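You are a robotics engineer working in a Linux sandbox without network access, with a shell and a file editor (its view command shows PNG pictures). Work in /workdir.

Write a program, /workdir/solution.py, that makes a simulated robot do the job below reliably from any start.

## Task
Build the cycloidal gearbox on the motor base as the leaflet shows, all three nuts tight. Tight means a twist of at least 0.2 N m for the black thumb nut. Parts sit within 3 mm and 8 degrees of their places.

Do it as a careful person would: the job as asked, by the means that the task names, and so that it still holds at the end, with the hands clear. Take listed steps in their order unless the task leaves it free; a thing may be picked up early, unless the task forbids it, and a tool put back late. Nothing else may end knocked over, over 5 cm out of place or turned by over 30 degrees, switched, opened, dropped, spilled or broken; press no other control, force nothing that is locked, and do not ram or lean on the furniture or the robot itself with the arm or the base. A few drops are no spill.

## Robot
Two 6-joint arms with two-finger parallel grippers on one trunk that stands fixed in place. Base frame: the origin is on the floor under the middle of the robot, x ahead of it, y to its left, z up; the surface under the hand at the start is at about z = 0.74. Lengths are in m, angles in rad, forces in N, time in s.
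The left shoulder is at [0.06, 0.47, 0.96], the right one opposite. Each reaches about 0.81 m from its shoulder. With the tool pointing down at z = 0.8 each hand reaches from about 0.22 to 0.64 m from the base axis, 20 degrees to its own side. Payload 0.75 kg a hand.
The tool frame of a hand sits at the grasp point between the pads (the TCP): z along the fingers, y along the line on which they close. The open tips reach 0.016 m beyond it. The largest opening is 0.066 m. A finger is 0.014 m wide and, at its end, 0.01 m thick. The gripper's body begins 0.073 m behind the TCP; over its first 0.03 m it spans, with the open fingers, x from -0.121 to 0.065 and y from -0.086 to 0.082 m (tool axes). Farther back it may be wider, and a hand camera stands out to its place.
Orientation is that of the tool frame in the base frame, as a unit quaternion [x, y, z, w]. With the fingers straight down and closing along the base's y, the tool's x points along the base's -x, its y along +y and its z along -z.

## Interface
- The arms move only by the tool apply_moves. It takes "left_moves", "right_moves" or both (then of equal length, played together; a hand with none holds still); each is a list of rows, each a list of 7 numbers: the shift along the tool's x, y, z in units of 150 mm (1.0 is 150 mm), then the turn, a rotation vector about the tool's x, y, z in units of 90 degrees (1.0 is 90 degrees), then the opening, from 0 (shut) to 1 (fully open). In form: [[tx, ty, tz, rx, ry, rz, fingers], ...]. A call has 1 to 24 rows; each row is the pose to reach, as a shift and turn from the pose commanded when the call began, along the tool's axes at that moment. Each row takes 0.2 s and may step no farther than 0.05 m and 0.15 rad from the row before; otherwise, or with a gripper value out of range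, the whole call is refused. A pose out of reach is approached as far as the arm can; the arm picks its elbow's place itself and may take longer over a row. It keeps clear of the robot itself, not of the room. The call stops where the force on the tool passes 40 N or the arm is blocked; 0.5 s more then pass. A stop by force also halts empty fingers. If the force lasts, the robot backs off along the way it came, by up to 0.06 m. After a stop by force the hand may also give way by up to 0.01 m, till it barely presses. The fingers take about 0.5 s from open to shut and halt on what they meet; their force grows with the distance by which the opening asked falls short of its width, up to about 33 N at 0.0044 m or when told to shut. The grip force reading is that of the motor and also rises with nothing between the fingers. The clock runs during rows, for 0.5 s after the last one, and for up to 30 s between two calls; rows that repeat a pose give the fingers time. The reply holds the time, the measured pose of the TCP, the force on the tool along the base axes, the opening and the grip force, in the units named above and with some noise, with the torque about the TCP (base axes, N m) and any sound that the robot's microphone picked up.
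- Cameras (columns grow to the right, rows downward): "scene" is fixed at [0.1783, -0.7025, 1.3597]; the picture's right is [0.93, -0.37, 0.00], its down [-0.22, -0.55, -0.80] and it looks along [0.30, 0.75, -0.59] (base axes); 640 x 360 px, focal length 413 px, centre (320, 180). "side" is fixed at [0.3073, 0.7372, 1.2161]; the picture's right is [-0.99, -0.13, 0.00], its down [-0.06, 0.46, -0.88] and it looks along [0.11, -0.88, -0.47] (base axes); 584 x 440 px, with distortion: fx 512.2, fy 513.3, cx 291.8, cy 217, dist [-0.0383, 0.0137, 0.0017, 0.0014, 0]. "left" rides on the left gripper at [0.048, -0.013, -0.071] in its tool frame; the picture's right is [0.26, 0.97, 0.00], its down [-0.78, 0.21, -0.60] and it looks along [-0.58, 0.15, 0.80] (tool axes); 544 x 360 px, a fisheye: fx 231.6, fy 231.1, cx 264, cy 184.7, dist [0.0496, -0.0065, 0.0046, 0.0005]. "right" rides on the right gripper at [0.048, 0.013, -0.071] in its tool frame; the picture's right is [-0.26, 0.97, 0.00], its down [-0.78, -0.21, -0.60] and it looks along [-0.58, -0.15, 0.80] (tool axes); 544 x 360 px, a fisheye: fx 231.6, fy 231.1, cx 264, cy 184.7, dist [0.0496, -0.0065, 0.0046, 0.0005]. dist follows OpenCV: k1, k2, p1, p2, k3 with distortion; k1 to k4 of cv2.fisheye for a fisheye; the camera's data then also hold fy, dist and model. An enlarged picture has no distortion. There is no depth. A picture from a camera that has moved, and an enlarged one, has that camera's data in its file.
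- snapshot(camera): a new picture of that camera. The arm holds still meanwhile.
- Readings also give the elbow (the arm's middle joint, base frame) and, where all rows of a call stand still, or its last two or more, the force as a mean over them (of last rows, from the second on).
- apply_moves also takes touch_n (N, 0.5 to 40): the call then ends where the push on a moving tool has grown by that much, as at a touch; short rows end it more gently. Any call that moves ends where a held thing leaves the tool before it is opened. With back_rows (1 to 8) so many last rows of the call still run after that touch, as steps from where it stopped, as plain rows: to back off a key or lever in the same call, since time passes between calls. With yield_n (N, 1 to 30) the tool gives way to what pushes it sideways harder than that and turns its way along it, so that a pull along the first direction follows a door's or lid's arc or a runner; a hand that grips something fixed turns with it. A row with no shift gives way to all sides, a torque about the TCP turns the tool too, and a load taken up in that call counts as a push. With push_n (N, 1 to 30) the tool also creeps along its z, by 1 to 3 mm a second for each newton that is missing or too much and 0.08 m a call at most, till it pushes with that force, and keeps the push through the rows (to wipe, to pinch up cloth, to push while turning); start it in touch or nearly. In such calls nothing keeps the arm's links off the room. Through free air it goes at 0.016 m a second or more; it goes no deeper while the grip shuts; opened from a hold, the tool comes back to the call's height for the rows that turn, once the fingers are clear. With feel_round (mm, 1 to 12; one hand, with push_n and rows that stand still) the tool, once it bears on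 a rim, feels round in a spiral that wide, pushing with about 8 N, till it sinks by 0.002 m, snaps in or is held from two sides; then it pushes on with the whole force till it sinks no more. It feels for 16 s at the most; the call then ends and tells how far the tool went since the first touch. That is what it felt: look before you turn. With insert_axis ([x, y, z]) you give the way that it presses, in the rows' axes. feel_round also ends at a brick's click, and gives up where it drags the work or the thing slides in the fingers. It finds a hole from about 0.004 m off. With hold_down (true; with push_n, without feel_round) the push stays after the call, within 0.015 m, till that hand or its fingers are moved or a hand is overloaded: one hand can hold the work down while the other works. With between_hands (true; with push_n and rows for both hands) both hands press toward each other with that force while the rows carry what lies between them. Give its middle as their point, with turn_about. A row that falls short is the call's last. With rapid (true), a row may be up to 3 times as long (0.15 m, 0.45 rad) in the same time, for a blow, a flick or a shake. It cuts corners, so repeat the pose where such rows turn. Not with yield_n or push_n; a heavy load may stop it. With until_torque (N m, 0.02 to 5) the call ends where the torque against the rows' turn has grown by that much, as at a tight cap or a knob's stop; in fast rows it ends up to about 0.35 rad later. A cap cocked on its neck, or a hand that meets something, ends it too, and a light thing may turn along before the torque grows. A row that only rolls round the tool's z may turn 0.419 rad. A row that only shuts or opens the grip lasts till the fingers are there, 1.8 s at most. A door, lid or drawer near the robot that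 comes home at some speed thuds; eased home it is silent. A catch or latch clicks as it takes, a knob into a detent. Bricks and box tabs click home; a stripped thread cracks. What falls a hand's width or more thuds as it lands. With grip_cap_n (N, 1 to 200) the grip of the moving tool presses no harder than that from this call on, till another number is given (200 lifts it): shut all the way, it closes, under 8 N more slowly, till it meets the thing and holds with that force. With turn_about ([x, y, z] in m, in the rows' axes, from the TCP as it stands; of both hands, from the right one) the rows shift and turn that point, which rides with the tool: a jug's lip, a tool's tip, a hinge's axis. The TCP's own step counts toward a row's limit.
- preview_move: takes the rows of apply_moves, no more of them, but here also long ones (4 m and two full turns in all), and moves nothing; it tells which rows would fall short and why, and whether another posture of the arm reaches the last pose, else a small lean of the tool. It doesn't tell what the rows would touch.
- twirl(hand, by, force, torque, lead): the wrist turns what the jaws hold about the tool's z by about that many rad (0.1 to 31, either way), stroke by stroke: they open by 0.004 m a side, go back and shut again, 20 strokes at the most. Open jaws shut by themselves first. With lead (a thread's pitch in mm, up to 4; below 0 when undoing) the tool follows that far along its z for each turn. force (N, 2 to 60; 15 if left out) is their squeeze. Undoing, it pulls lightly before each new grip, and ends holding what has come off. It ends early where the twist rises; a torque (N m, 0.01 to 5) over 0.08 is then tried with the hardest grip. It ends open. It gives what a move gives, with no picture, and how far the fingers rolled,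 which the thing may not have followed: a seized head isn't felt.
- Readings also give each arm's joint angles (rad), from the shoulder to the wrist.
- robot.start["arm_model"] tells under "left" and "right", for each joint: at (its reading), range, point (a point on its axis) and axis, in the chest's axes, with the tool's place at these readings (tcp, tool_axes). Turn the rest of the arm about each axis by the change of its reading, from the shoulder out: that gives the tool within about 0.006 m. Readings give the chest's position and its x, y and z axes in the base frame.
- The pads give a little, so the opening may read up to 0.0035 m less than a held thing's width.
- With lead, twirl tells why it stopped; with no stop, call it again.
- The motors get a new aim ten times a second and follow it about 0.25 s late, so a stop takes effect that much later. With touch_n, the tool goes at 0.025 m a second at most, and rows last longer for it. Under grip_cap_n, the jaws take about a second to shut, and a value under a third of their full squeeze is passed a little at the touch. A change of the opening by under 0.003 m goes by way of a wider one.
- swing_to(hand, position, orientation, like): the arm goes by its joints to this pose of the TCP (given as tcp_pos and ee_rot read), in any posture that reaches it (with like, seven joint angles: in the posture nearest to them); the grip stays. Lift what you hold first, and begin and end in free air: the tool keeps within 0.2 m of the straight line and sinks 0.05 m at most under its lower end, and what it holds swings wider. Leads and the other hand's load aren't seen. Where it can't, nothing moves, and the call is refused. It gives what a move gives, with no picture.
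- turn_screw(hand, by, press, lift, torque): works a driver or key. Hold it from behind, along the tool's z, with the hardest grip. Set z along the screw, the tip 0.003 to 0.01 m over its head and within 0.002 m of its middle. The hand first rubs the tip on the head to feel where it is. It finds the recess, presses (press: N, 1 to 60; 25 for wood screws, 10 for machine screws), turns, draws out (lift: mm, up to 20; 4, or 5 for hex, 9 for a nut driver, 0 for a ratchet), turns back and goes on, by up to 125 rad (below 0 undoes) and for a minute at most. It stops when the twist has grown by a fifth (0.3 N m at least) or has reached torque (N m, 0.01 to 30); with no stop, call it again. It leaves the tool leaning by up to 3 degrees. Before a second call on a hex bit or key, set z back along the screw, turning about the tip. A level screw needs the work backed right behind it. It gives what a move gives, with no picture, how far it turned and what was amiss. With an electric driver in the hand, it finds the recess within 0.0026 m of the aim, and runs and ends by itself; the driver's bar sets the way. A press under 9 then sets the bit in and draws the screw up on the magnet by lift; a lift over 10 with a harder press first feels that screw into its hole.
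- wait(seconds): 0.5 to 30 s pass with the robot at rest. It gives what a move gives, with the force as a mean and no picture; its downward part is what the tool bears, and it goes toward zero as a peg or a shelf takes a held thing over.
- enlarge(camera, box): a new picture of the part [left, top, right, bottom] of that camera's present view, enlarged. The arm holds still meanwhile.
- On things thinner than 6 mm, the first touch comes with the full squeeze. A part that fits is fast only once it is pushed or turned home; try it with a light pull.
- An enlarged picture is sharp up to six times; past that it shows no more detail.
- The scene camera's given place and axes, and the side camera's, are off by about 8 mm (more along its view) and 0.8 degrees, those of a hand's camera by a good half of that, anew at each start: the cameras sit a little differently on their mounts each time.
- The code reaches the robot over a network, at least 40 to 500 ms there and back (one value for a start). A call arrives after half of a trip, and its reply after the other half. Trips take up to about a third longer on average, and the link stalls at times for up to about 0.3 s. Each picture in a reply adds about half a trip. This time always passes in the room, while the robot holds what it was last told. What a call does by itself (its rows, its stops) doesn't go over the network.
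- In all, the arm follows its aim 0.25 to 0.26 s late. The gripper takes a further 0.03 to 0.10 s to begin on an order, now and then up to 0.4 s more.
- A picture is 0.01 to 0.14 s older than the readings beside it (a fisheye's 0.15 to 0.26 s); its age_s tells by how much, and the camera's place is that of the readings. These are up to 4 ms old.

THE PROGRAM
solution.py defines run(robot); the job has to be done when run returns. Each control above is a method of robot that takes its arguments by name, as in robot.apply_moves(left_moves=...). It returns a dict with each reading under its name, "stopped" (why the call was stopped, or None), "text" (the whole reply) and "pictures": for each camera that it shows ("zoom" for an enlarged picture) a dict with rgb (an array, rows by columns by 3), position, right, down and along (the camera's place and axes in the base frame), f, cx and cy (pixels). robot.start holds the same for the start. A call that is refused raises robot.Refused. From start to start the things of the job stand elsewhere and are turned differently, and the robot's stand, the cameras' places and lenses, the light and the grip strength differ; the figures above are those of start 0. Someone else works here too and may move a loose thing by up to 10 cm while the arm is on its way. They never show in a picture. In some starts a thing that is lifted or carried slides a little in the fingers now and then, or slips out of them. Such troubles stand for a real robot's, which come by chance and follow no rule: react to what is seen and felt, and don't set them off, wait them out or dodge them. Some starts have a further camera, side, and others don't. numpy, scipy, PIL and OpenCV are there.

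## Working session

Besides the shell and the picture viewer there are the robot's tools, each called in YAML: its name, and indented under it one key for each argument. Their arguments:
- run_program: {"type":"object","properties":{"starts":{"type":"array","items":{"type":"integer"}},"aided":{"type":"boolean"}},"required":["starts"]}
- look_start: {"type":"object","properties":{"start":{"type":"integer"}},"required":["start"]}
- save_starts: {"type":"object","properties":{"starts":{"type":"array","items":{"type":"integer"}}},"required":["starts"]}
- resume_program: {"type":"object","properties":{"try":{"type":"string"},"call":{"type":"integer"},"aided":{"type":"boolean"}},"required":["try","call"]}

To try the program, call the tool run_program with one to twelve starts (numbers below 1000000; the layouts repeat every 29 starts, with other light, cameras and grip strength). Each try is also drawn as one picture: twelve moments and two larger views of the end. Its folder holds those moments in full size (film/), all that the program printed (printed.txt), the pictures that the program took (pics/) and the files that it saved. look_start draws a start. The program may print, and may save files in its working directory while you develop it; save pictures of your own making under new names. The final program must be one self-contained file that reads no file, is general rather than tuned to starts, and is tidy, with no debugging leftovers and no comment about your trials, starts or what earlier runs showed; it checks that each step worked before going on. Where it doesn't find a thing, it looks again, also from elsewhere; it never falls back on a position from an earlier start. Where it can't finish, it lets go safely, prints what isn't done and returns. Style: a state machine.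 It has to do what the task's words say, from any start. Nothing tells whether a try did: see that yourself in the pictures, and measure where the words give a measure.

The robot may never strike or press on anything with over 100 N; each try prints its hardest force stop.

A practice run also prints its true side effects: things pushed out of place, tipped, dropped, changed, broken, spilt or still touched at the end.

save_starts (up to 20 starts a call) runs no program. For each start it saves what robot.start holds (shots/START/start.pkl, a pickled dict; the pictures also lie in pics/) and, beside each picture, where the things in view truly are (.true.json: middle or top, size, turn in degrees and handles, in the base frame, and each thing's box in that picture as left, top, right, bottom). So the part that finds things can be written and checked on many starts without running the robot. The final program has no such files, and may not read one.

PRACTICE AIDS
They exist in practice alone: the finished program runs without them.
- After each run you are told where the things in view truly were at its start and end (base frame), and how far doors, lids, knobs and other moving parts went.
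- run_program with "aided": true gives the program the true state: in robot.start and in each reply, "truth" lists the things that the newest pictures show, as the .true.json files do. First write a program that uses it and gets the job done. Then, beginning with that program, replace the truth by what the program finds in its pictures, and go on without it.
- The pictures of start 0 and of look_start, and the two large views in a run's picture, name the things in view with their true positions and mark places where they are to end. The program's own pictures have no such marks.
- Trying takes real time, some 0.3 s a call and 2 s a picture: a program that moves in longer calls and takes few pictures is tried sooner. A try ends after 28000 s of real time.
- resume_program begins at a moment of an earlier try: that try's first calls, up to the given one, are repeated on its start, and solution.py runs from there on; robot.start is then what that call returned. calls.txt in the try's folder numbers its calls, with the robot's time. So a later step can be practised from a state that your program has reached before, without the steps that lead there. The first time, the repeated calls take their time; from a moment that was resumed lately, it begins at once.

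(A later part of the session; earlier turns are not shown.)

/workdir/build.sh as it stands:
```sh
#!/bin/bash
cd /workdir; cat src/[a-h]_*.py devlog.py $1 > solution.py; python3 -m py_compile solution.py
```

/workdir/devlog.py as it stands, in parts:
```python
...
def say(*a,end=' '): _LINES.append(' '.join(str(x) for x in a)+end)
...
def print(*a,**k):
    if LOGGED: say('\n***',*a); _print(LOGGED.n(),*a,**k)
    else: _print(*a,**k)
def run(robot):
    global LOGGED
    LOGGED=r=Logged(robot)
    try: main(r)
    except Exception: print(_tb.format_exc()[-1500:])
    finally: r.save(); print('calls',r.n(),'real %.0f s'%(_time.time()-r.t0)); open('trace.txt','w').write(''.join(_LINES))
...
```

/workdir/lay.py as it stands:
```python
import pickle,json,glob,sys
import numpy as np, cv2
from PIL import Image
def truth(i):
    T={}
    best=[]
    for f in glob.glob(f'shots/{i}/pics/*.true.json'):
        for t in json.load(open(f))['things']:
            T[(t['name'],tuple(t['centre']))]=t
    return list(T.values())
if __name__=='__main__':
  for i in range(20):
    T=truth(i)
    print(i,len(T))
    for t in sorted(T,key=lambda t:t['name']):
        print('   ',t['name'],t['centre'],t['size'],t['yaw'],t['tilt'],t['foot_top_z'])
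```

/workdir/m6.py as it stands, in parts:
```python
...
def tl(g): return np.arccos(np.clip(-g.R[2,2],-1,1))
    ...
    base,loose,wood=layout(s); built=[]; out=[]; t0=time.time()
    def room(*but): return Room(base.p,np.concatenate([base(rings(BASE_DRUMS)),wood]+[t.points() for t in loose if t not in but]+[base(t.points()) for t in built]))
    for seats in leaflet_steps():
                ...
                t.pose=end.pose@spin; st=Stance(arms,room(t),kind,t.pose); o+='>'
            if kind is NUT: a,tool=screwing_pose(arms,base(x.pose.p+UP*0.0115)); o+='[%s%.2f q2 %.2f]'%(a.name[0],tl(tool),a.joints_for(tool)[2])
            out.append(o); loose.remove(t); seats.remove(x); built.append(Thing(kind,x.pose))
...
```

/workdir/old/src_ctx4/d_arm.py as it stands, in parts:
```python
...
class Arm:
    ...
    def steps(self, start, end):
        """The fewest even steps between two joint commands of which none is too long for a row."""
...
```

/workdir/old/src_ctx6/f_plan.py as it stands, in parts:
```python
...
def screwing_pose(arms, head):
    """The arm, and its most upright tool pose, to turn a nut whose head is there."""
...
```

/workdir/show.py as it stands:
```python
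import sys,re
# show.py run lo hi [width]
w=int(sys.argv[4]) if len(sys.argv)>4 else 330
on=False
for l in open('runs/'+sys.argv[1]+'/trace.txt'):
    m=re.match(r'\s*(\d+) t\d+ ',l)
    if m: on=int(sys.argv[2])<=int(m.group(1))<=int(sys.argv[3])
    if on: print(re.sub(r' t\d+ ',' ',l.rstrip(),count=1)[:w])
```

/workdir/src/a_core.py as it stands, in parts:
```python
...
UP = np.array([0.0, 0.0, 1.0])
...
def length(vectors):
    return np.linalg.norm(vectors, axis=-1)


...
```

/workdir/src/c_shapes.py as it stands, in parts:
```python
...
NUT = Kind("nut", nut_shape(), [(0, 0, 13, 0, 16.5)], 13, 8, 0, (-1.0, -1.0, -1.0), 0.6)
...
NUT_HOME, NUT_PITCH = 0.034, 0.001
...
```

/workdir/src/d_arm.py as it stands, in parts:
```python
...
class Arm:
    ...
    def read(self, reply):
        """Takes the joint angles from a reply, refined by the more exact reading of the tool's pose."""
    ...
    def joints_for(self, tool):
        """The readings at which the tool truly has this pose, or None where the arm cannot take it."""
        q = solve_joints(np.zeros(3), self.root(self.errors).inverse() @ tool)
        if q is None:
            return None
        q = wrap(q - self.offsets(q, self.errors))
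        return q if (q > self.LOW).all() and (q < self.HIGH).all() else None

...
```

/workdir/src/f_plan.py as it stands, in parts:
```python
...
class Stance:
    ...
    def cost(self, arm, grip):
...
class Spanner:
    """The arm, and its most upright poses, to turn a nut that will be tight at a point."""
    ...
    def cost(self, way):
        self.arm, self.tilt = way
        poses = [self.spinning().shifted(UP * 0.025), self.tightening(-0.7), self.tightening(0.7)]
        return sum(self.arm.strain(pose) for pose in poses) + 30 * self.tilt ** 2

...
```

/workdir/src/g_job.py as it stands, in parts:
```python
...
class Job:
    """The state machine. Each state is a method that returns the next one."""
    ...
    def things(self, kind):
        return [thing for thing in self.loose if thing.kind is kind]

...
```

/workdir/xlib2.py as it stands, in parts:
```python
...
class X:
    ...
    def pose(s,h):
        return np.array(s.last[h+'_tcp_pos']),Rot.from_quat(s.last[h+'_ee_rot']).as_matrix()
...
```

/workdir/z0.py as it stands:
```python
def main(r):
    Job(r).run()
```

```bash
cd /workdir && ./build.sh z0.py && echo built && cat m6lib.py past.py && ls runs/038_start6 | head -30 && ls runs/038_start6/pics | wc -l; ls shots | head -40; nproc; du -sh runs
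```

```text
built
from m1 import *
j0=loads('runs/031_start2/ck_61.pkl'); arms=j0.arms
for a in arms: a.errors=a.errors*0
def layout(s):
    tr=truth(s); b=[t for t in tr if t['name']=='motor base']
    if not b: b=[dict(centre={1:(.455,-.17),6:(.455,.03),17:(.405,.03),19:(.505,-.07)}[s],yaw=-90)]
    base=standing(b[0]['centre'],np.radians(b[0]['yaw']+90)); things=[]
    for t in tr:
        if t['name'] in KN: things.append(Thing(KN[t['name']],Pose([*t['centre'][:2],TABLE],rot_z(np.radians(t['yaw']+180)))))
    h=([t['centre'] for t in tr if t['name']=='roller holder']+[base.p+[-.115,.19,0]])[0]
    wood=np.array([[h[0]+x,h[1]+y,TABLE+0.018] for x in np.arange(-.036,.037,.006) for y in np.arange(-.07,.071,.006)])
    return base,things,wood
import sys,re
for f in sys.argv[1:]:
    print(f); s=open(f+'/trace.txt').read(); o=[]
    for m in re.finditer(r'PAST (\S+) \(([^,]*), ([^)]*)\)|EXTRA (\d) F (\S+)|tilt (\S+) go|approach nut|\*\*\* ([^\n]*)|((?:T-?\d+ )+)|tilt (\S+) w|tilt (\S+) \n',s):
        if m.group(1): o.append('%d'%float(m.group(1)))
        elif m.group(4): o.append('| EXTRA%s F%s'%(m.group(4),m.group(5)))
        elif m.group(0)=='approach nut': o.append('\n')
        elif m.group(7): o.append('!' if 'Setback' in m.group(7) and 'PAST' in s[:m.start()] else '')
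        elif m.group(8): T=[int(x[1:]) for x in m.group(8).split()]; o.append('[%d %d %d]'%(min(T),sum(T)/len(T),max(T)))
    print(' '.join(x for x in o if x))
calls.txt
ck_104.pkl
ck_126.pkl
ck_148.pkl
ck_166.pkl
ck_182.pkl
ck_203.pkl
ck_223.pkl
ck_243.pkl
ck_248.pkl
ck_282.pkl
ck_304.pkl
ck_328.pkl
ck_350.pkl
ck_377.pkl
ck_399.pkl
ck_532.pkl
ck_551.pkl
ck_601.pkl
ck_607.pkl
ck_61.pkl
ck_629.pkl
ck_649.pkl
ck_664.pkl
ck_737.pkl
ck_78.pkl
film.png
log.pkl
printed.txt
solution.py
0
0
1
10
11
12
13
14
15
16
17
18
19
2
3
4
5
6
7
8
9
2
754M	runsls: cannot access 'runs/038_start6/pics': No such file or directory
```

```bash
cd /workdir && head -30 m1.py && python3 - <<'E'
s=open('m6.py').read()
s=s.replace("for t in built]))","for t in built]),[])")
s=s.replace("if kind is NUT: a,tool=screwing_pose(arms,base(x.pose.p+UP*0.0115)); o+='[%s%.2f q2 %.2f]'%(a.name[0],tl(tool),a.joints_for(tool)[2])","if kind is NUT: sp=Spanner(arms,base([*x.pose.p[:2],NUT_HOME])); o+='[%s%.2f c %.1f]'%(sp.arm.name[0],sp.tilt,sp.cost((sp.arm,sp.tilt)))")
open('m6.py','w').write(s)
E
(timeout 550 python3 m6.py 0 1 2 3 4 5 6 7 8 9 > /tmp/m6a.txt 2>&1 &) ; timeout 550 python3 m6.py 10 11 12 13 14 15 16 17 18 19 > /tmp/m6b.txt 2>&1; sleep 5; cat /tmp/m6a.txt /tmp/m6b.txt
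```

```text
from dev import *
from lay import truth
STARTS=[2,4,5,6,7,8,9,10]
def survey(s,run=31):
    d='/workdir/runs/%03d_start%d'%(run,s)
    log,notes=load(d); j=loads(sorted(glob.glob(d+'/ck_*.pkl'))[-1]); V=[]
    for call,pose,cov in j.views:
        v=View(pic(log,call),pose); v.covered=cv2.imdecode(cov,0); v.call=call; V.append(v)
    return j,V
if __name__=='__main__':
    ims=[]
    for s in STARTS:
        j,V=survey(s); b=j.base.p
        xs=b[0]+np.arange(-.24,.27,.0015); ys=b[1]+np.arange(-.4,.42,.0015)
        P=np.stack(np.meshgrid(xs,ys,TABLE+0.006,indexing='ij'),-1)[:,:,0]
        sol=np.array(base_drums(j.base)[:1]); T=[];M=[]
        for v in V:
            u=v.project(P); m=v.shows(u)&~hidden(P.reshape(-1,3),v.pose.p,sol).reshape(P.shape[:2])&(length(P-v.pose.p)<0.55)
            t=v.sample(v.tones(),u); t=t-np.median(t[m],0); T.append(np.where(m[...,None],t,np.nan)); M.append(m)
        med=np.nan_to_num(np.nanmedian(np.array(T),0)); n=np.sum(M,0)
        im=np.clip(np.exp(med)*130,0,255).astype(np.uint8)[:,:,::-1].copy()
        ims+=[im]
    mont(ims,'/tmp/a.png',3)
KN={'steel roller':ROLLER,'brass cam':CAM,'green lobed disc':DISC,'purple output flange':FLANGE,'clear cover':COVER,'black thumb nut':NUT}
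def true_things(s,j):
    tr=truth(s); b=[t for t in tr if t['name']=='motor base']
    off=j.base.p[:2]-b[0]['centre'][:2] if b else np.zeros(2)
    return [(t['name'],np.array(t['centre'][:2])+off,t['yaw']) for t in tr]
0 [ 0.405 -0.02 ] caL0.4/0.9+1.2 roR0.0/0.0+0.0 roL0.1/0.0+0.1 roL0.1/0.1+0.0 roL0.2/0.1+0.2 roL0.3/0.3+0.3 roL0.0/0.3+0.2 roR0.5/0.8+0.9 diL0.2/0.1+0.7 flL0.2/0.1+0.1 coR0.1/0.1+0.1 nuR0.0/0.1+0.0[r0.00 c 0.0] nuR0.2/0.1+0.2[r0.16 c 1.3] nuR0.2/0.3+0.1[l0.00 c 0.0] t53
1 [ 0.455 -0.17 ] caL0.8/4.2+2.0>R0.0/0.1+0.2 roR0.0/0.0+0.0 roR0.0/0.0+0.0 roR0.0/0.0+0.0 roR0.2/0.1+0.1 roR0.3/0.2+0.4 roR0.6/1.8+1.7 roL0.6/1.8+0.7>R0.0/0.0+0.2 diR0.4/0.4+1.1 flR0.5/1.0+1.0 coR0.0/0.0+0.1 nuR0.0/0.0+0.0[r0.00 c 0.0] nuR0.0/0.0+0.0[r0.00 c 0.0] nuR0.2/0.3+0.1[r0.00 c 0.0] t68
2 [0.455 0.03 ] caL0.2/0.2+0.4 roL0.0/0.0+0.0 roL0.1/0.0+0.1 roL0.0/0.0+0.1 roL0.2/0.1+0.1 roR0.2/0.2+0.3 roL0.3/0.3+0.3 roL0.5/1.4+1.0 diL0.2/0.2+0.8 flL0.5/0.8+0.7 coR0.3/0.3+0.4 nuL0.0/0.0+0.0[l0.00 c 0.0] nuR0.1/0.1+0.1[r0.08 c 0.4] nuR0.6/1.4+1.4[l0.28 c 3.4] t55
3 [ 0.455 -0.02 ] caR0.2/0.2+0.4 roR0.1/0.0+0.1 roR0.1/0.0+0.1 roL0.2/0.1+0.1 roR0.2/0.1+0.2 roL0.2/0.1+0.2 roL0.1/0.1+0.3 roL0.3/0.2+0.5 diL0.5/1.8+1.8 flL0.4/0.4+0.3 coR0.5/1.3+0.7 nuR0.0/0.0+0.0[r0.00 c 0.0] nuL0.3/0.2+0.2[l0.06 c 0.2] nuR0.4/0.3+0.4[r0.32 c 4.2] t60
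4 [0.455 0.03 ] caL0.2/0.1+0.2>L0.2/0.1+0.4 roL0.1/0.0+0.0 roL0.1/0.0+0.1 roL0.0/0.0+0.1 roL0.2/0.2+0.2 roR0.5/0.9+0.8 roL0.7/2.1+1.4>L0.2/0.1+0.2 roL0.8/2.3+1.5>R0.2/0.1+0.3 diL0.2/0.1+0.7 flL0.2/0.1+0.1 coR0.3/0.3+0.4 nuL0.0/0.0+0.0[l0.00 c 0.0] nuR0.1/0.3+0.1[r0.08 c 0.4] nuR0.5/0.6+1.0[l0.28 c 3.4] t82
5 [ 0.455 -0.07 ] caL0.0/0.8+0.0>R0.1/0.0+0.2 roR0.0/0.0+0.0 roR0.1/0.0+0.1 roR0.0/0.0+0.1 roR0.2/0.1+0.3 roL0.3/0.3+0.5 roL0.4/0.3+0.5 roL0.3/0.2+0.5 diL0.4/0.7+1.6 flR0.4/0.9+0.5 coR0.1/0.0+0.1 nuR0.1/0.1+0.1[r0.08 c 0.4] nuR0.2/0.1+0.2[r0.16 c 1.3] nuR0.0/0.4+0.0[r0.00 c 0.0] t63
6 [0.455 0.03 ] caL0.7/1.8+1.3>L0.1/0.2+0.4 roL0.0/0.0+0.0 roL0.1/0.0+0.1 roL0.0/0.0+0.1 roL0.1/0.1+0.1 roL0.2/0.1+0.2 roR0.2/0.2+0.3 roL0.4/0.4+1.1 diL0.3/2.9+2.2 flL0.2/0.1+0.1 coR0.3/0.3+0.4 nuL0.0/0.0+0.0[l0.00 c 0.0] nuL0.3/0.2+0.3[l0.28 c 3.4] nuR0.2/1.3+0.1[r0.08 c 0.4] t74
7 [0.455 0.03 ] caL0.1/0.4+0.4 roL0.1/0.0+0.0 roL0.1/0.0+0.1 roL0.0/0.0+0.1 roL0.2/0.1+0.1 roL0.2/0.1+0.2 roR0.2/0.1+0.3 roL0.3/0.2+0.6 diL0.2/0.1+0.7 flL0.2/0.2+0.1 coR0.3/0.4+0.4 nuL0.3/0.3+0.2[l0.00 c 0.0] nuR0.3/0.3+0.2[r0.08 c 0.4] nuR0.5/1.6+1.0[l0.28 c 3.4] t52
10 [0.455 0.03 ] caL0.1/0.4+0.4 roL0.1/0.0+0.1 roL0.0/0.2+0.1 roL0.0/0.2+0.1 roL0.1/0.0+0.1 roL0.5/0.7+0.6 roL0.4/0.9+0.6 roL0.2/2.0+2.1 diR0.5/1.1+1.2 flR0.3/0.3+0.4 coR0.3/0.4+0.4 nuL0.2/0.1+0.1[l0.00 c 0.0] nuL0.4/0.4+0.4[l0.28 c 3.4] nuR0.1/0.7+0.2[r0.08 c 0.4] t48
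11 [ 0.405 -0.02 ] caL0.2/0.1+0.4 roR0.0/0.0+0.0 roL0.1/0.0+0.0 roR0.1/0.0+0.1 roL0.0/0.0+0.2 roL0.2/0.1+0.1 roL0.2/0.1+0.2 roL0.4/0.4+0.4 diL0.2/0.1+1.0 flR0.5/0.8+0.8 coR0.1/0.0+0.1 nuR0.0/0.0+0.0[r0.00 c 0.0] nuL0.1/0.1+0.0[l0.00 c 0.0] nuR0.2/0.3+0.2[r0.16 c 1.3] t54
12 [0.405 0.08 ] caL0.3/0.4+1.0 roL0.0/0.0+0.0 roL0.0/0.0+0.1 roL0.1/0.0+0.1 roL0.0/0.0+0.0 roL0.0/0.2+0.1 roL0.1/1.7+0.3 roL0.1/2.1+0.6 diL0.1/0.0+0.7 flL0.0/1.4+0.0 coR0.4/0.3+0.5 nuL0.3/0.3+0.2[l0.02 c 0.1] nuR0.4/1.9+0.4[l0.00 c 0.0] nuR0.5/1.7+1.2[l0.00 c 0.0] t63
13 [ 0.455 -0.12 ] caR0.0/0.2+0.4 roR0.0/0.0+0.0 roR0.2/0.1+0.1 roR0.4/0.5+0.4 roR0.5/1.0+0.6 roL0.4/0.5+1.5 roL0.1/0.1+0.0>R0.0/0.0+0.1 roL0.2/0.9+0.1>R0.0/0.0+0.0 diL0.3/0.2+0.2>R0.2/0.2+0.8 flR0.0/0.0+0.0 coR0.0/0.0+0.0 nuR0.0/0.0+0.0[r0.00 c 0.0] nuR0.0/0.1+0.0[r0.00 c 0.0] nuR0.2/0.1+0.1[r0.06 c 0.2] t72
14 [0.455 0.03 ] caL0.2/0.1+0.4 roL0.1/0.0+0.1 roL0.1/0.1+0.1 roL0.0/0.1+0.1 roR0.2/0.1+0.4 roL0.2/0.4+0.3 roL0.2/2.7+1.2 roL0.8/5.4+1.9>R0.3/0.2+0.5 diL0.3/0.3+1.1 flL0.4/0.7+0.3 coR0.3/0.3+0.4 nuL0.0/0.0+0.0[l0.00 c 0.0] nuR0.1/0.1+0.1[r0.08 c 0.4] nuR0.5/1.3+1.2[l0.28 c 3.4] t79
15 [0.505 0.08 ] caL0.2/0.3+0.6 roL0.0/0.0+0.0 roL0.1/0.0+0.1 roL0.1/0.0+0.1 roL0.3/0.2+0.2 roL0.0/0.6+0.2 roL0.8/2.3+1.6>L0.2/0.1+0.4 roL0.9/7.4+2.0>L0.2/0.1+0.3 diL0.8/4.3+1.6>L0.2/0.1+0.7 flL0.2/0.1+0.1 coR0.6/1.2+2.5 nuL0.0/0.0+0.0[l0.00 c 0.0] nuL0.5/0.7+0.6[l0.30 c 3.9] nuR0.5/2.3+0.7[l0.16 c 1.4] t59
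16 [ 0.455 -0.07 ] caR0.0/0.1+0.2 roR0.0/0.0+0.0 roL0.4/0.3+0.5 roL0.3/0.3+0.6 roR0.4/0.5+0.6 roL0.4/0.6+0.9 roL0.5/0.8+1.2 roR0.8/2.2+1.6>R0.0/0.0+0.1 diL0.4/0.5+1.5 flL0.4/0.4+0.8 coR0.1/0.0+0.1 nuR0.0/0.0+0.0[r0.00 c 0.0] nuR0.1/0.1+0.1[r0.08 c 0.4] nuR0.2/0.1+0.2[r0.16 c 1.3] t65
17 [0.405 0.03 ] caR0.2/0.3+0.4 roL0.0/0.0+0.0 roR0.1/0.0+0.1 roL0.1/0.0+0.1 roL0.0/0.1+0.1 roL0.3/0.2+0.2 roR0.3/0.3+0.4 roL0.9/10.6+2.4>R0.2/0.1+0.2 diL0.1/0.0+0.7 flR0.4/0.5+0.4 coR0.2/0.5+0.3 nuR0.0/0.2+0.0[r0.00 c 0.0] nuL0.4/0.4+0.3[l0.14 c 0.9] nuR0.3/0.5+0.4[l0.00 c 0.0] t75
```

```bash
cd /workdir && pkill -f m6.py; cat > z5.py <<'E'
class X(Job):
    def yaw(s):
        T=s.robot.last_truth; p=(s.base@s.seat.pose).p
        n=[t for t in T if 'nut' in t['name'] and length(np.array(t['centre'][:2])-p[:2])<0.025]; c=[t for t in T if 'cover' in t['name']]
        return (n[0]['yaw']-c[0]['yaw'],n[0]['centre'][2],c[0]['yaw']) if n and c else (0,0,0)
    def measure(s):
        f=Job.measure(s)
        if s.seat.kind is NUT:
            y=s.yaw()
            if not s.spun: s.y0=y[0]
            say('PAST',(s.y0-y[0]+180)%360-180,y[1:])
        return f
    def choose(s):
        if s.steps and s.setbacks>=4 and not s.things(s.steps[0][0].kind):
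            print('SKIP',s.steps[0][0].kind.name); s.steps[0].pop(); s.steps=[x for x in s.steps if x]; s.setbacks=0; return s.choose
        return Job.choose(s)
def main(r):
    X(r).run()
E
./build.sh z5.py
```

```text
(no output)
```

run_program:
  starts: [2,14,15,19]
  aided: true

```text
start 2: the program ran to its end; ended at 2075 s after 1088 calls; force stops 0; side effects: none; picture: runs/040_start2/film.png
truly, at the start (base frame, m): brass cam middle [0.29, -0.073, 0.751], turned 2.0 degrees; steel roller middle [0.563, 0.045, 0.758], turned -54.0 degrees; steel roller middle [0.445, 0.192, 0.758], turned 160.0 degrees; steel roller middle [0.354, -0.099, 0.758], turned -62.0 degrees; steel roller middle [0.442, -0.214, 0.758], turned -56.0 degrees; steel roller middle [0.518, 0.142, 0.758], turned -152.0 degrees; steel roller middle [0.404, 0.184, 0.758], turned -136.0 degrees; steel roller middle [0.455, 0.123, 0.758], turned 133.0 degrees; green lobed disc middle [0.442, 0.277, 0.751], turned -116.0 degrees; purple output flange middle [0.638, 0.107, 0.768], turned -82.0 degrees; clear cover middle [0.574, -0.16, 0.75], turned 18.0 degrees; black thumb nut middle [0.396, -0.162, 0.748], turned 53.0 degrees; black thumb nut middle [0.624, -0.054, 0.748], turned 171.0 degrees; black thumb nut middle [0.293, 0.032, 0.748], turned -11.0 degrees; roller holder middle [0.34, 0.22, 0.749], turned -90.0 degrees; motor base middle [0.455, 0.03, 0.795], turned -90.0 degrees
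truly, at the end (base frame, m): brass cam middle [0.457, 0.026, 0.815], turned -90.0 degrees; steel roller middle [0.431, 0.008, 0.812], turned -42.0 degrees; steel roller middle [0.471, 0.058, 0.812], turned 159.0 degrees; steel roller middle [0.457, -0.005, 0.812], turned -73.0 degrees; steel roller middle [0.482, 0.007, 0.812], turned -14.0 degrees; steel roller middle [0.425, 0.036, 0.812], turned -143.0 degrees; steel roller middle [0.443, 0.058, 0.812], turned -118.0 degrees; steel roller middle [0.489, 0.035, 0.812], turned 161.0 degrees; green lobed disc middle [0.457, 0.026, 0.815], turned -150.0 degrees; purple output flange middle [0.457, 0.028, 0.834], turned -90.0 degrees; clear cover middle [0.45, 0.039, 0.842], turned 30.0 degrees; black thumb nut middle [0.427, -0.022, 0.846], turned 34.0 degrees; black thumb nut middle [0.515, 0.028, 0.846], turned 148.0 degrees; black thumb nut middle [0.428, 0.079, 0.846], turned -26.0 degrees; brass collet middle [0.335, -0.44, 0.766], turned -90.0 degrees; blue lock pin middle [0.331, 0.508, 0.755], turned -90.0 degrees
498 A nut is tight, at a twist of 0.27 N m.
688 A nut is tight, at a twist of 0.32 N m.
860 Setback: the fingers of the left hand do not get round the part
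888 Setback: the fingers of the left hand do not get round the part
904 Setback: the fingers of the left hand do not get round the part
947 Setback: the fingers of the left hand do not get round the part
957 Setback: the fingers of the left hand do not get round the part
991 Setback: the fingers of the left hand do not get round the part
1036 Setback: the fingers of the left hand do not get round the part
1046 Setback: the fingers of the left hand do not get round the part
1080 Setback: the fingers of the left hand do not get round the part
1088 Not done: 1 x nut
1088 calls 1088 real 4496 s

start 14: the program ran to its end; ended at 1810 s after 917 calls; force stops 0; side effects: none; picture: runs/040_start14/film.png
truly, at the start (base frame, m): brass cam middle [0.349, 0.03, 0.751], turned -27.0 degrees; steel roller middle [0.272, 0.104, 0.758], turned 95.0 degrees; steel roller middle [0.611, 0.305, 0.758], turned -151.0 degrees; steel roller middle [0.548, 0.219, 0.758], turned 161.0 degrees; steel roller middle [0.492, 0.359, 0.758], turned -143.0 degrees; steel roller middle [0.4, 0.411, 0.758], turned -2.0 degrees; steel roller middle [0.512, 0.296, 0.758], turned -152.0 degrees; steel roller middle [0.309, -0.146, 0.758], turned 22.0 degrees; green lobed disc middle [0.588, 0.133, 0.751], turned -91.0 degrees; purple output flange middle [0.687, 0.299, 0.768], turned -132.0 degrees; clear cover middle [0.467, -0.13, 0.75], turned -91.0 degrees; black thumb nut middle [0.567, -0.014, 0.748], turned 172.0 degrees; black thumb nut middle [0.314, -0.204, 0.748], turned -74.0 degrees; black thumb nut middle [0.291, -0.052, 0.748], turned -111.0 degrees; motor base middle [0.455, 0.03, 0.795], turned -90.0 degrees; gripper finger middle [0.545, 0.419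, 0.781], turned -90.0 degrees
truly, at the end (base frame, m): brass cam middle [0.455, 0.028, 0.815], turned -91.0 degrees; steel roller middle [0.47, 0.06, 0.812], turned 117.0 degrees; steel roller middle [0.488, 0.037, 0.812], turned 101.0 degrees; steel roller middle [0.429, 0.01, 0.812], turned 123.0 degrees; steel roller middle [0.423, 0.038, 0.812], turned 11.0 degrees; steel roller middle [0.481, 0.009, 0.812], turned -75.0 degrees; steel roller middle [0.441, 0.06, 0.812], turned -146.0 degrees; steel roller middle [0.455, -0.003, 0.812], turned -25.0 degrees; green lobed disc middle [0.455, 0.029, 0.815], turned -150.0 degrees; purple output flange middle [0.455, 0.03, 0.834], turned -148.0 degrees; clear cover middle [0.469, 0.03, 0.842], turned -90.0 degrees; black thumb nut middle [0.513, 0.03, 0.847], turned 83.0 degrees; black thumb nut middle [0.426, -0.02, 0.846], turned -111.0 degrees; black thumb nut middle [0.427, 0.08, 0.846], turned 168.0 degrees; brass collet middle [0.335, -0.44, 0.766], turned -90.0 degrees; blue lock pin middle [0.33, 0.508, 0.755], turned -90.0 degrees
272 Setback: the roller does not stay down on its seat
554 A nut is tight, at a twist of 0.37 N m.
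687 A nut is tight, at a twist of 0.37 N m.
741 Setback: stopped in row 10 (left hand): the held thing left the tool; the commanded pose is now the measured one
761 Setback: the fingers of the left hand do not get round the part
771 Setback: the fingers of the left hand do not get round the part
814 Setback: the fingers of the left hand do not get round the part
824 Setback: the fingers of the left hand do not get round the part
840 Setback: the fingers of the left hand do not get round the part
883 Setback: the fingers of the left hand do not get round the part
893 Setback: the fingers of the left hand do not get round the part
909 Setback: the fingers of the left hand do not get round the part
917 Not done: 1 x nut
917 calls 917 real 3477 s

start 15: the program ran to its end; ended at 2314 s after 1038 calls; force stops 0; side effects: none; picture: runs/040_start15/film.png
truly, at the start (base frame, m): brass cam middle [0.408, -0.019, 0.751], turned 173.0 degrees; steel roller middle [0.404, 0.083, 0.758], turned -31.0 degrees; steel roller middle [0.499, 0.427, 0.758], turned 54.0 degrees; steel roller middle [0.48, 0.371, 0.758], turned -51.0 degrees; steel roller middle [0.349, -0.039, 0.758], turned 23.0 degrees; steel roller middle [0.607, 0.075, 0.758], turned 36.0 degrees; steel roller middle [0.335, 0.073, 0.758], turned 101.0 degrees; steel roller middle [0.381, 0.133, 0.758], turned -150.0 degrees; green lobed disc middle [0.672, 0.081, 0.751], turned -29.0 degrees; purple output flange middle [0.501, 0.233, 0.768], turned -47.0 degrees; clear cover middle [0.594, -0.084, 0.75], turned -149.0 degrees; black thumb nut middle [0.675, -0.217, 0.748], turned -137.0 degrees; black thumb nut middle [0.444, -0.085, 0.748], turned -11.0 degrees; black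 thumb nut middle [0.381, 0.037, 0.748], turned -109.0 degrees; roller holder middle [0.39, 0.27, 0.749], turned -90.0 degrees; motor base middle [0.505, 0.08, 0.795], turned -90.0 degrees
truly, at the end (base frame, m): brass cam middle [0.554, 0.076, 0.815], turned -123.0 degrees; steel roller middle [0.522, 0.074, 0.812], turned -103.0 degrees; steel roller middle [0.559, 0.11, 0.812], turned 30.0 degrees; steel roller middle [0.537, 0.05, 0.812], turned -70.0 degrees; steel roller middle [0.566, 0.046, 0.812], turned 15.0 degrees; steel roller middle [0.586, 0.067, 0.812], turned 158.0 degrees; steel roller middle [0.532, 0.101, 0.812], turned 81.0 degrees; steel roller middle [0.583, 0.095, 0.812], turned -156.0 degrees; green lobed disc middle [0.554, 0.076, 0.815], turned 57.0 degrees; purple output flange middle [0.555, 0.078, 0.834], turned -124.0 degrees; clear cover middle [0.567, 0.071, 0.842], turned -122.0 degrees; black thumb nut middle [0.675, -0.217, 0.748], turned -137.0 degrees; black thumb nut middle [0.604, 0.047, 0.846], turned -46.0 degrees; black thumb nut middle [0.558, 0.136, 0.846], turned -164.0 degrees; brass collet middle [0.385, -0.39, 0.766], turned -90.0 degrees; blue lock pin middle [0.38, 0.558, 0.755], turned -90.0 degrees
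194 Setback: the roller does not stay down on its seat
253 Setback: the roller is not where it was seen
335 Setback: no roller is found
372 Setback: the roller is not where it was seen
408 Setback: the roller is not where it was seen
551 Setback: the flange stops 8 mm short of its seat
566 Setback: the flange stops 8 mm short of its seat
581 Setback: the flange stops 8 mm short of its seat
662 Setback: there is no place to put the cover
796 A nut is tight, at a twist of 0.44 N m.
847 Setback: stopped in row 10 (left hand): the held thing left the tool; the commanded pose is now the measured one
860 Setback: stopped in row 14 (left hand): the held thing left the tool; the commanded pose is now the measured one
874 Setback: stopped in row 8 (left hand): the held thing left the tool; the commanded pose is now the measured one
927 Setback: stopped in row 10 (left hand): the held thing left the tool; the commanded pose is now the measured one
940 Setback: stopped in row 10 (left hand): the held thing left the tool; the commanded pose is now the measured one
953 Setback: stopped in row 7 (left hand): the held thing left the tool; the commanded pose is now the measured one
998 Setback: the fingers do not close on the nut
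1012 Setback: the fingers of the right hand do not get round the part
1030 Setback: the fingers of the right hand do not get round the part
1038 Not done: 2 x nut
1038 calls 1038 real 4024 s

start 19: the program ran to its end; ended at 2322 s after 1193 calls; force stops 0; side effects: none; picture: runs/040_start19/film.png
truly, at the start (base frame, m): brass cam middle [0.327, 0.202, 0.751], turned -63.0 degrees; steel roller middle [0.31, 0.136, 0.758], turned 164.0 degrees; steel roller middle [0.396, 0.232, 0.758], turned -102.0 degrees; steel roller middle [0.368, -0.069, 0.758], turned 67.0 degrees; steel roller middle [0.629, -0.102, 0.758], turned -2.0 degrees; steel roller middle [0.449, 0.228, 0.758], turned -42.0 degrees; steel roller middle [0.64, 0.152, 0.758], turned 156.0 degrees; steel roller middle [0.51, 0.22, 0.758], turned 158.0 degrees; green lobed disc middle [0.701, 0.146, 0.751], turned 48.0 degrees; purple output flange middle [0.496, 0.138, 0.768], turned -85.0 degrees; clear cover middle [0.7, -0.299, 0.75], turned -170.0 degrees; black thumb nut middle [0.538, -0.184, 0.748], turned 105.0 degrees; black thumb nut middle [0.319, 0.012, 0.748], turned -34.0 degrees; black thumb nut middle [0.365, -0.29, 0.748], turned 58.0 degrees; roller holder middle [0.39, 0.12, 0.749], turned -90.0 degrees; orange fingertip middle [0.485, 0.32, 0.753], turned -90.0 degrees
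truly, at the end (base frame, m): brass cam middle [0.504, -0.073, 0.815], turned -91.0 degrees; steel roller middle [0.519, -0.041, 0.812], turned 163.0 degrees; steel roller middle [0.478, -0.09, 0.812], turned -126.0 degrees; steel roller middle [0.503, -0.103, 0.812], turned 76.0 degrees; steel roller middle [0.537, -0.064, 0.812], turned -36.0 degrees; steel roller middle [0.473, -0.062, 0.812], turned -166.0 degrees; steel roller middle [0.491, -0.04, 0.812], turned 135.0 degrees; steel roller middle [0.529, -0.092, 0.812], turned 141.0 degrees; green lobed disc middle [0.504, -0.073, 0.815], turned 29.0 degrees; purple output flange middle [0.504, -0.071, 0.834], turned 149.0 degrees; clear cover middle [0.517, -0.071, 0.842], turned -92.0 degrees; black thumb nut middle [0.477, -0.02, 0.846], turned 56.0 degrees; black thumb nut middle [0.562, -0.072, 0.846], turned -102.0 degrees; black thumb nut middle [0.474, -0.12, 0.846], turned 31.0 degrees; blue lock pin middle [0.381, 0.408, 0.755], turned -90.0 degrees; blue lock pin middle [0.381, 0.452, 0.755], turned -90.0 degrees
269 Setback: there is no room to grip the roller
617 A nut is tight, at a twist of 0.29 N m.
786 A nut is tight, at a twist of 0.31 N m.
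835 Setback: stopped in row 10 (right hand): the held thing left the tool; the commanded pose is now the measured one
877 Setback: the fingers of the right hand do not get round the part
906 Setback: the fingers of the right hand do not get round the part
1029 Setback: the fingers of the right hand do not get round the part
1075 Setback: the fingers of the right hand do not get round the part
1085 Setback: the fingers of the right hand do not get round the part
1128 Setback: the fingers of the right hand do not get round the part
1138 Setback: the fingers of the right hand do not get round the part
1185 Setback: the fingers of the right hand do not get round the part
1193 Not done: 1 x nut
1193 calls 1193 real 4915 s
```

```bash
cd /workdir; python3 show.py 040_start2 690 905 420; python3 past.py runs/040_start{2,14,15,19}
```

```text
  691 take go (1.2,-0.6,-0.0) look 0.88 (-0.3,0.3,0.2,0.0) go (1.7,-0.4,0.6) w24.9 go (0.1,-0.0,-3.2)
  696 bring hand 0.87 (-0.0,-1.1,-0.4,-4.6,-1.7) seat 1.3
  698 insert hand 0.84 (-0.2,-0.0,0.3,2.3,1.6) base 0.62/1120 (-1.1,-0.8,0.4,2.2) off (2.4,-0.7,24.1,-1.6,0.7,-1.1) go (1.7,-1.0,0.1) base 0.63/1173 (-0.0,0.1,0.6,0.2) off (1.7,-1.2,13.9,-3.6,3.2,-1.5) go (2.2,-1.6,0.9) go (1.5,-0.5,0.8) go (1.6,0.4,4.2) go (0.0,-0.0,-0.5) go (0.2,0.1,3.7) hand 0.83 (0.2,-0.0,0.0,-6.6,1.0) base 0.64/1280 (0.5,0.1,0.5,-0.6) off (-0.4,-0.1,0.6,3.0,-4.4,7.9) w31.2 go (-0.1,-0.7,-2.2)
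  709 inspect base 0.61/1136 (-0.3,-0.6,0.7,1.0) seated 0.87 (-0.2,0.1,0.2,0.0) PAST 0.0 (0.852, 30.0)
  710 screw base 0.57/1527 (0.3,1.5,0.7,-5.5) seated 0.86 (0.1,0.1,-0.4,-0.0) PAST 0.0 (0.852, 30.0) go (0.9,0.2,-0.0) w26.1 w35.6 w25.7 w35.7 w25.9 w35.7 w26.0 w36.4 w25.8 w36.5 w25.8 w36.1 w25.2 w36.1 go (-0.1,0.5,-3.0) base 0.56/1474 (0.1,-0.0,0.9,-0.3) seated 0.84 (0.2,-0.1,-6.3,-0.0) PAST -85.0 (0.847, 30.0)
  748 tighten base 0.56/1518 (-0.0,0.2,0.8,-1.6) seated 0.84 (0.2,-0.0,-6.3,-0.0) PAST -85.0 (0.847, 30.0) go (0.0,-0.2,-0.1) w24.7 T3 T2 T-1 T-1 T-2 T1 T2 T0 T4 T8 T9 w43.6 go (0.2,0.5,-2.6)
  766 tighten base 0.57/1505 (0.1,-0.3,0.9,2.6) seated 0.85 (0.3,-0.2,-6.7,0.0) PAST -4.0 (0.846, 30.0) go (-0.3,-0.0,-2.0) w24.8 T15 T14 T21 T26 T12 T11 T16 T8 T14 T25 T24 w43.9 go (0.5,-0.4,-2.6)
  784 tighten base 0.57/1515 (0.2,-0.1,0.8,-1.7) seated 0.84 (0.2,-0.1,-6.6,0.0) PAST 18.0 (0.846, 30.0) go (-0.4,-0.4,1.5) w24.7 T15 T11 T14 T27 T17 T5 T13 T15 T10 T16 T25 w43.8 go (0.1,0.2,-2.6)
  802 tighten base 0.56/1468 (-0.2,-0.0,0.6,-0.6) seated 0.84 (0.2,-0.2,-6.6,0.0) PAST 21.0 (0.846, 30.0) go (-0.4,-0.4,0.3) w24.9 T14 T26 T14 T19 T28 T10 T13 T24 T16 T12 T24 w43.8 go (0.7,0.5,-1.9)
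  820 tighten base 0.56/1515 (0.5,0.0,0.7,-0.8) seated 0.85 (0.3,-0.2,-6.6,0.0) PAST 23.0 (0.846, 30.0) go (-0.1,-0.0,-0.9) w25.2 T14 T31 T13 T20 T27 T14 T3 T18 T16 T11 T20 w43.7 go (0.8,-0.2,-1.9)
  838 tighten base 0.56/1508 (-0.1,0.0,0.9,-3.7) seated 0.84 (0.3,-0.1,-6.7,-0.0) PAST 25.0 (0.846, 30.0) go (0.5,-0.5,0.8) w25.0 T9 T18 T13 T16 T25 T15 T0 T15 T13 T2 T23 w43.9 go (0.3,0.2,-2.3)
  856 tighten base 0.56/1470 (0.0,-0.2,1.0,0.5) seated 0.84 (0.3,-0.1,-6.8,-0.0) PAST 27.0 (0.846, 30.0) go (-1.1,0.9,-4.7) go (1.9,-1.9,7.4)
*** Setback: the fingers of the left hand do not get round the part
  860 recover
  863 revisit
  864 inspect base 0.59/1227 (-0.0,0.1,0.6,-2.3) seated 0.83 (0.2,0.2,-6.6,-0.0) PAST 27.0 (0.846, 30.0)
  865 screw base 0.56/1500 (-0.1,-0.0,0.4,1.3) seated 0.85 (0.3,-0.0,-6.7,-0.0) PAST 27.0 (0.846, 30.0)
  867 tighten base 0.56/1489 (-0.0,-0.1,0.9,-0.1) seated 0.84 (0.2,-0.1,-6.7,-0.0) PAST 27.0 (0.846, 30.0) go (-0.5,-1.0,-0.2) w25.0 T7 T19 T13 T12 T27 T15 T10 T16 T28 T16 T19 w43.6 go (0.4,0.4,-2.9)
  885 tighten base 0.56/1486 (0.8,-0.2,0.9,-5.0) seated 0.84 (0.2,0.0,-6.7,-0.0) PAST 28.0 (0.846, 30.0) go (1.3,-1.6,9.3)
*** Setback: the fingers of the left hand do not get round the part
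  888 recover
  891 revisit
  895 inspect base 0.61/1115 (-0.4,-1.2,0.5,1.2) seated 0.85 (-0.1,0.2,-6.0,-0.0) PAST 28.0 (0.846, 30.0)
  896 screw base 0.56/1459 (0.1,1.2,0.7,-1.5) seated 0.85 (0.2,-0.0,-6.7,-0.0) PAST 28.0 (0.846, 30.0)
  901 tighten base 0.55/1497 (-0.0,-0.0,0.7,0.3) seated 0.84 (0.2,0.1,-6.6,-0.0) PAST 28.0 (0.846, 30.0) go (1.6,-2.2,13.3)
*** Setback: the fingers of the left hand do not get round the part
  904 recover
runs/040_start2

 0 0 -40 -40 [5 13 26] 15 [12 18 25] 18 [11 18 26] 21 [9 18 23] 23 [10 18 27] 25 [7 17 25] 26 
 0 0 -2 -2 [8 16 27] 18 [10 16 25] 21 [7 17 30] 23 [6 16 27] 25 [7 15 29] 26 [9 16 32] 28 [8 16 25] 29 
 0 0 -85 -85 [-2 2 9] -4 [8 16 26] 18 [5 15 27] 21 [10 18 28] 23 [3 17 31] 25 [0 13 25] 27 ! 27 27 27 [7 16 28] 28 ! 28 28 28 ! 28 28 28 ! 28 28 28 ! 28 28 28 [8 17 28] 30 ! 30 30 30 ! 30 30 30 ! 30 30 30 [8 16 31] 31 !
runs/040_start14

 0 0 -26 -26 [1 5 12] 58 [14 23 37] 82 [16 23 32] 85 [12 23 34] 88 [13 25 36] 91 
 0 0 -8 -8 [4 18 37] 37 [16 24 33] 40 [15 23 36] 43 [9 21 32] 45 
 0 0 ! 141 141 78 78 ! 78 78 78 ! 78 78 78 ! 78 78 78 ! 78 78 78 ! 78 78 78 ! 78 78 78 ! 78 78 78 !
runs/040_start15

 0 0 -24 -24 [9 22 44] 27 [13 31 43] 31 [17 29 40] 34 
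 0 0 ! -135 -135 ! 8 8 ! 8 8 ! 8 8 ! 10 10 ! 11 11 ! 12 12 ! 12 12 !
runs/040_start19

 0 0 -28 -28 [4 18 29] 15 [12 19 27] 17 [12 19 27] 20 [14 18 25] 22 [11 18 26] 24 
 0 0 2 2 [10 18 29] 17 [8 18 31] 20 [5 18 29] 23 [10 16 24] 25 [10 18 30] 27 [7 18 30] 38 
 0 0 ! -64 -64 152 152 [-6 2 9] -129 ! -129 -129 -129 [-1 3 12] -46 ! -46 -46 -46 [5 15 23] -10 [6 17 27] 10 [6 17 26] 28 [9 20 28] 34 ! 34 34 34 [7 16 28] 37 [1 17 31] 37 ! 37 37 37 ! 37 37 37 ! 37 37 37 ! 37 37 37 [7 19 27] 43 [6 19 40] 46 !
```

```bash
cd /workdir && python3 show.py 040_start14 690 775 420; echo; python3 show.py 040_start19 790 880 420
```

```text
  694 bring hand 0.85 (-1.8,0.0,-0.9,-7.2,-0.9) seat 1.2
  696 insert hand 0.79 (-0.3,-0.0,0.5,3.4,0.9) base 0.62/1333 (-0.6,-1.1,0.1,1.6) off (-0.5,1.0,22.9,-5.7,4.3,1.8) go (0.2,-0.3,-1.0) base 0.61/1429 (0.4,-0.1,0.8,-1.4) off (-0.2,-0.2,12.2,-1.0,0.9,2.5) go (-0.3,-0.9,-3.4) go (-0.3,-0.1,-0.6) go (-0.2,0.1,-0.8) go (0.3,1.0,3.4) hand 0.79 (0.1,-0.1,-0.2,2.2,-1.9) base 0.61/1460 (0.3,0.7,1.1,-0.9) off (-0.2,0.0,0.5,1.4,-8.4,5.2) w30.9 go (0.2,-0.3,-1.5)
  706 inspect base 0.64/1287 (0.2,-1.0,1.2,-3.2) seated 0.85 (-0.1,0.2,0.0,0.0) PAST 0.0 (0.852, -90.0)
  707 screw base 0.63/1349 (-0.2,2.1,0.9,-1.0) seated 0.87 (-0.1,0.0,-0.1,0.0) PAST 0.0 (0.852, -90.0) go (0.5,0.8,0.0) w25.1 w36.0 w26.2 w35.8 w26.3 w36.1 w26.0 w35.6 w25.7 w35.4 w25.3 w35.4 w25.3
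*** Setback: stopped in row 10 (left hand): the held thing left the tool; the commanded pose is now the measured one
  741 recover w7.6
  745 revisit
  746 inspect base 0.61/901 (0.0,0.1,1.3,-2.3) seated 0.85 (-0.1,-0.1,-4.7,-0.0) PAST 141.0 (0.848, -90.0)
  747 screw base 0.62/1370 (-0.2,-0.1,1.0,2.4) seated 0.86 (0.0,-0.3,-4.8,-0.0) PAST 141.0 (0.848, -90.0) go (0.6,0.3,-0.4) w25.7 w36.7 go (0.1,0.2,-0.3) base 0.63/1373 (-0.1,0.2,1.2,-0.1) seated 0.86 (0.0,-0.2,-5.6,-0.0) PAST 78.0 (0.847, -90.0)
  758 tighten base 0.62/1404 (0.1,0.1,1.0,-0.1) seated 0.85 (-0.0,-0.2,-5.6,-0.0) PAST 78.0 (0.847, -90.0) go (1.1,-1.0,9.6)
*** Setback: the fingers of the left hand do not get round the part
  761 recover
  764 revisit
  765 inspect base 0.61/913 (0.2,0.0,1.4,-1.1) seated 0.86 (-0.0,-0.1,-5.6,-0.0) PAST 78.0 (0.847, -90.0)
  766 screw base 0.62/1416 (-0.2,0.1,0.9,0.9) seated 0.86 (0.0,-0.2,-5.6,0.0) PAST 78.0 (0.847, -90.0)
  768 tighten base 0.63/1415 (-0.1,-0.2,1.0,-0.5) seated 0.86 (0.0,-0.2,-5.7,-0.0) PAST 78.0 (0.847, -90.0) go (1.4,-1.5,15.2)
*** Setback: the fingers of the left hand do not get round the part
  771 recover
  774 survey

  794 bring hand 0.85 (-1.8,0.5,0.0,-4.7,-0.0) seat 0.4
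  797 insert hand 0.82 (-0.3,-0.1,0.7,2.2,-0.5) base 0.54/1232 (-0.1,-0.4,0.1,-2.6) off (0.0,-0.3,23.3,-4.9,10.9,1.3) go (-0.5,-0.5,-3.7) base 0.55/1266 (-0.0,0.1,0.0,-0.1) off (-0.8,-0.8,10.4,-4.7,8.2,0.7) go (-1.1,-1.1,-1.5) go (0.1,0.1,-2.2) go (0.6,0.2,-1.3) go (0.7,0.4,2.9) hand 0.79 (-0.0,-0.0,0.1,8.7,1.3) base 0.56/1184 (0.2,-0.0,0.3,-0.9) off (0.7,0.6,-0.4,-0.9,2.6,3.0) w31.4 go (-0.5,-0.2,-3.4)
  807 inspect base 0.54/1188 (-0.2,0.1,0.5,-0.4) seated 0.81 (0.3,0.5,-0.4,-0.0) PAST 0.0 (0.852, -91.0)
  808 screw base 0.54/1291 (-0.1,-0.3,-0.1,1.2) seated 0.82 (0.4,0.4,-0.4,-0.0) PAST 0.0 (0.852, -91.0) go (-0.5,-0.6,-2.3) w25.3 w36.3 w25.9 w35.7 w25.9 w36.0 w26.0 w35.4 w25.9 w36.4 w25.0
*** Setback: stopped in row 10 (right hand): the held thing left the tool; the commanded pose is now the measured one
  835 recover w7.9
  839 revisit
  840 inspect base 0.55/1037 (0.5,-0.1,1.2,5.1) seated 0.83 (0.5,-0.1,-4.8,-0.0) PAST -64.0 (0.849, -91.0)
  841 screw base 0.53/1284 (-0.4,0.2,0.2,-3.5) seated 0.81 (0.5,0.3,-4.6,-0.0) PAST -64.0 (0.849, -91.0) go (-0.2,-1.4,-1.4) w25.6 w36.3 w25.3 w36.1 go (0.3,0.4,-1.0) base 0.54/1213 (-0.0,0.2,1.0,-6.0) seated 0.82 (0.4,0.5,-6.4,-0.0) PAST 152.0 (0.847, -91.0)
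  856 tighten base 0.54/1290 (0.2,0.0,0.2,0.2) seated 0.84 (0.4,0.4,-6.3,0.0) PAST 152.0 (0.847, -91.0) go (0.4,-0.0,0.4) w24.7 T2 T4 T9 T2 T5 T3 T4 T-6 T-3 T2 T2 w43.8 go (-0.7,0.2,-3.0)
  874 tighten base 0.54/1290 (0.0,-0.1,0.7,-0.3) seated 0.83 (0.4,0.4,-6.5,-0.0) PAST -129.0 (0.847, -91.0) go (2.4,1.4,17.0)
*** Setback: the fingers of the right hand do not get round the part
  877 recover
  880 revisit
```

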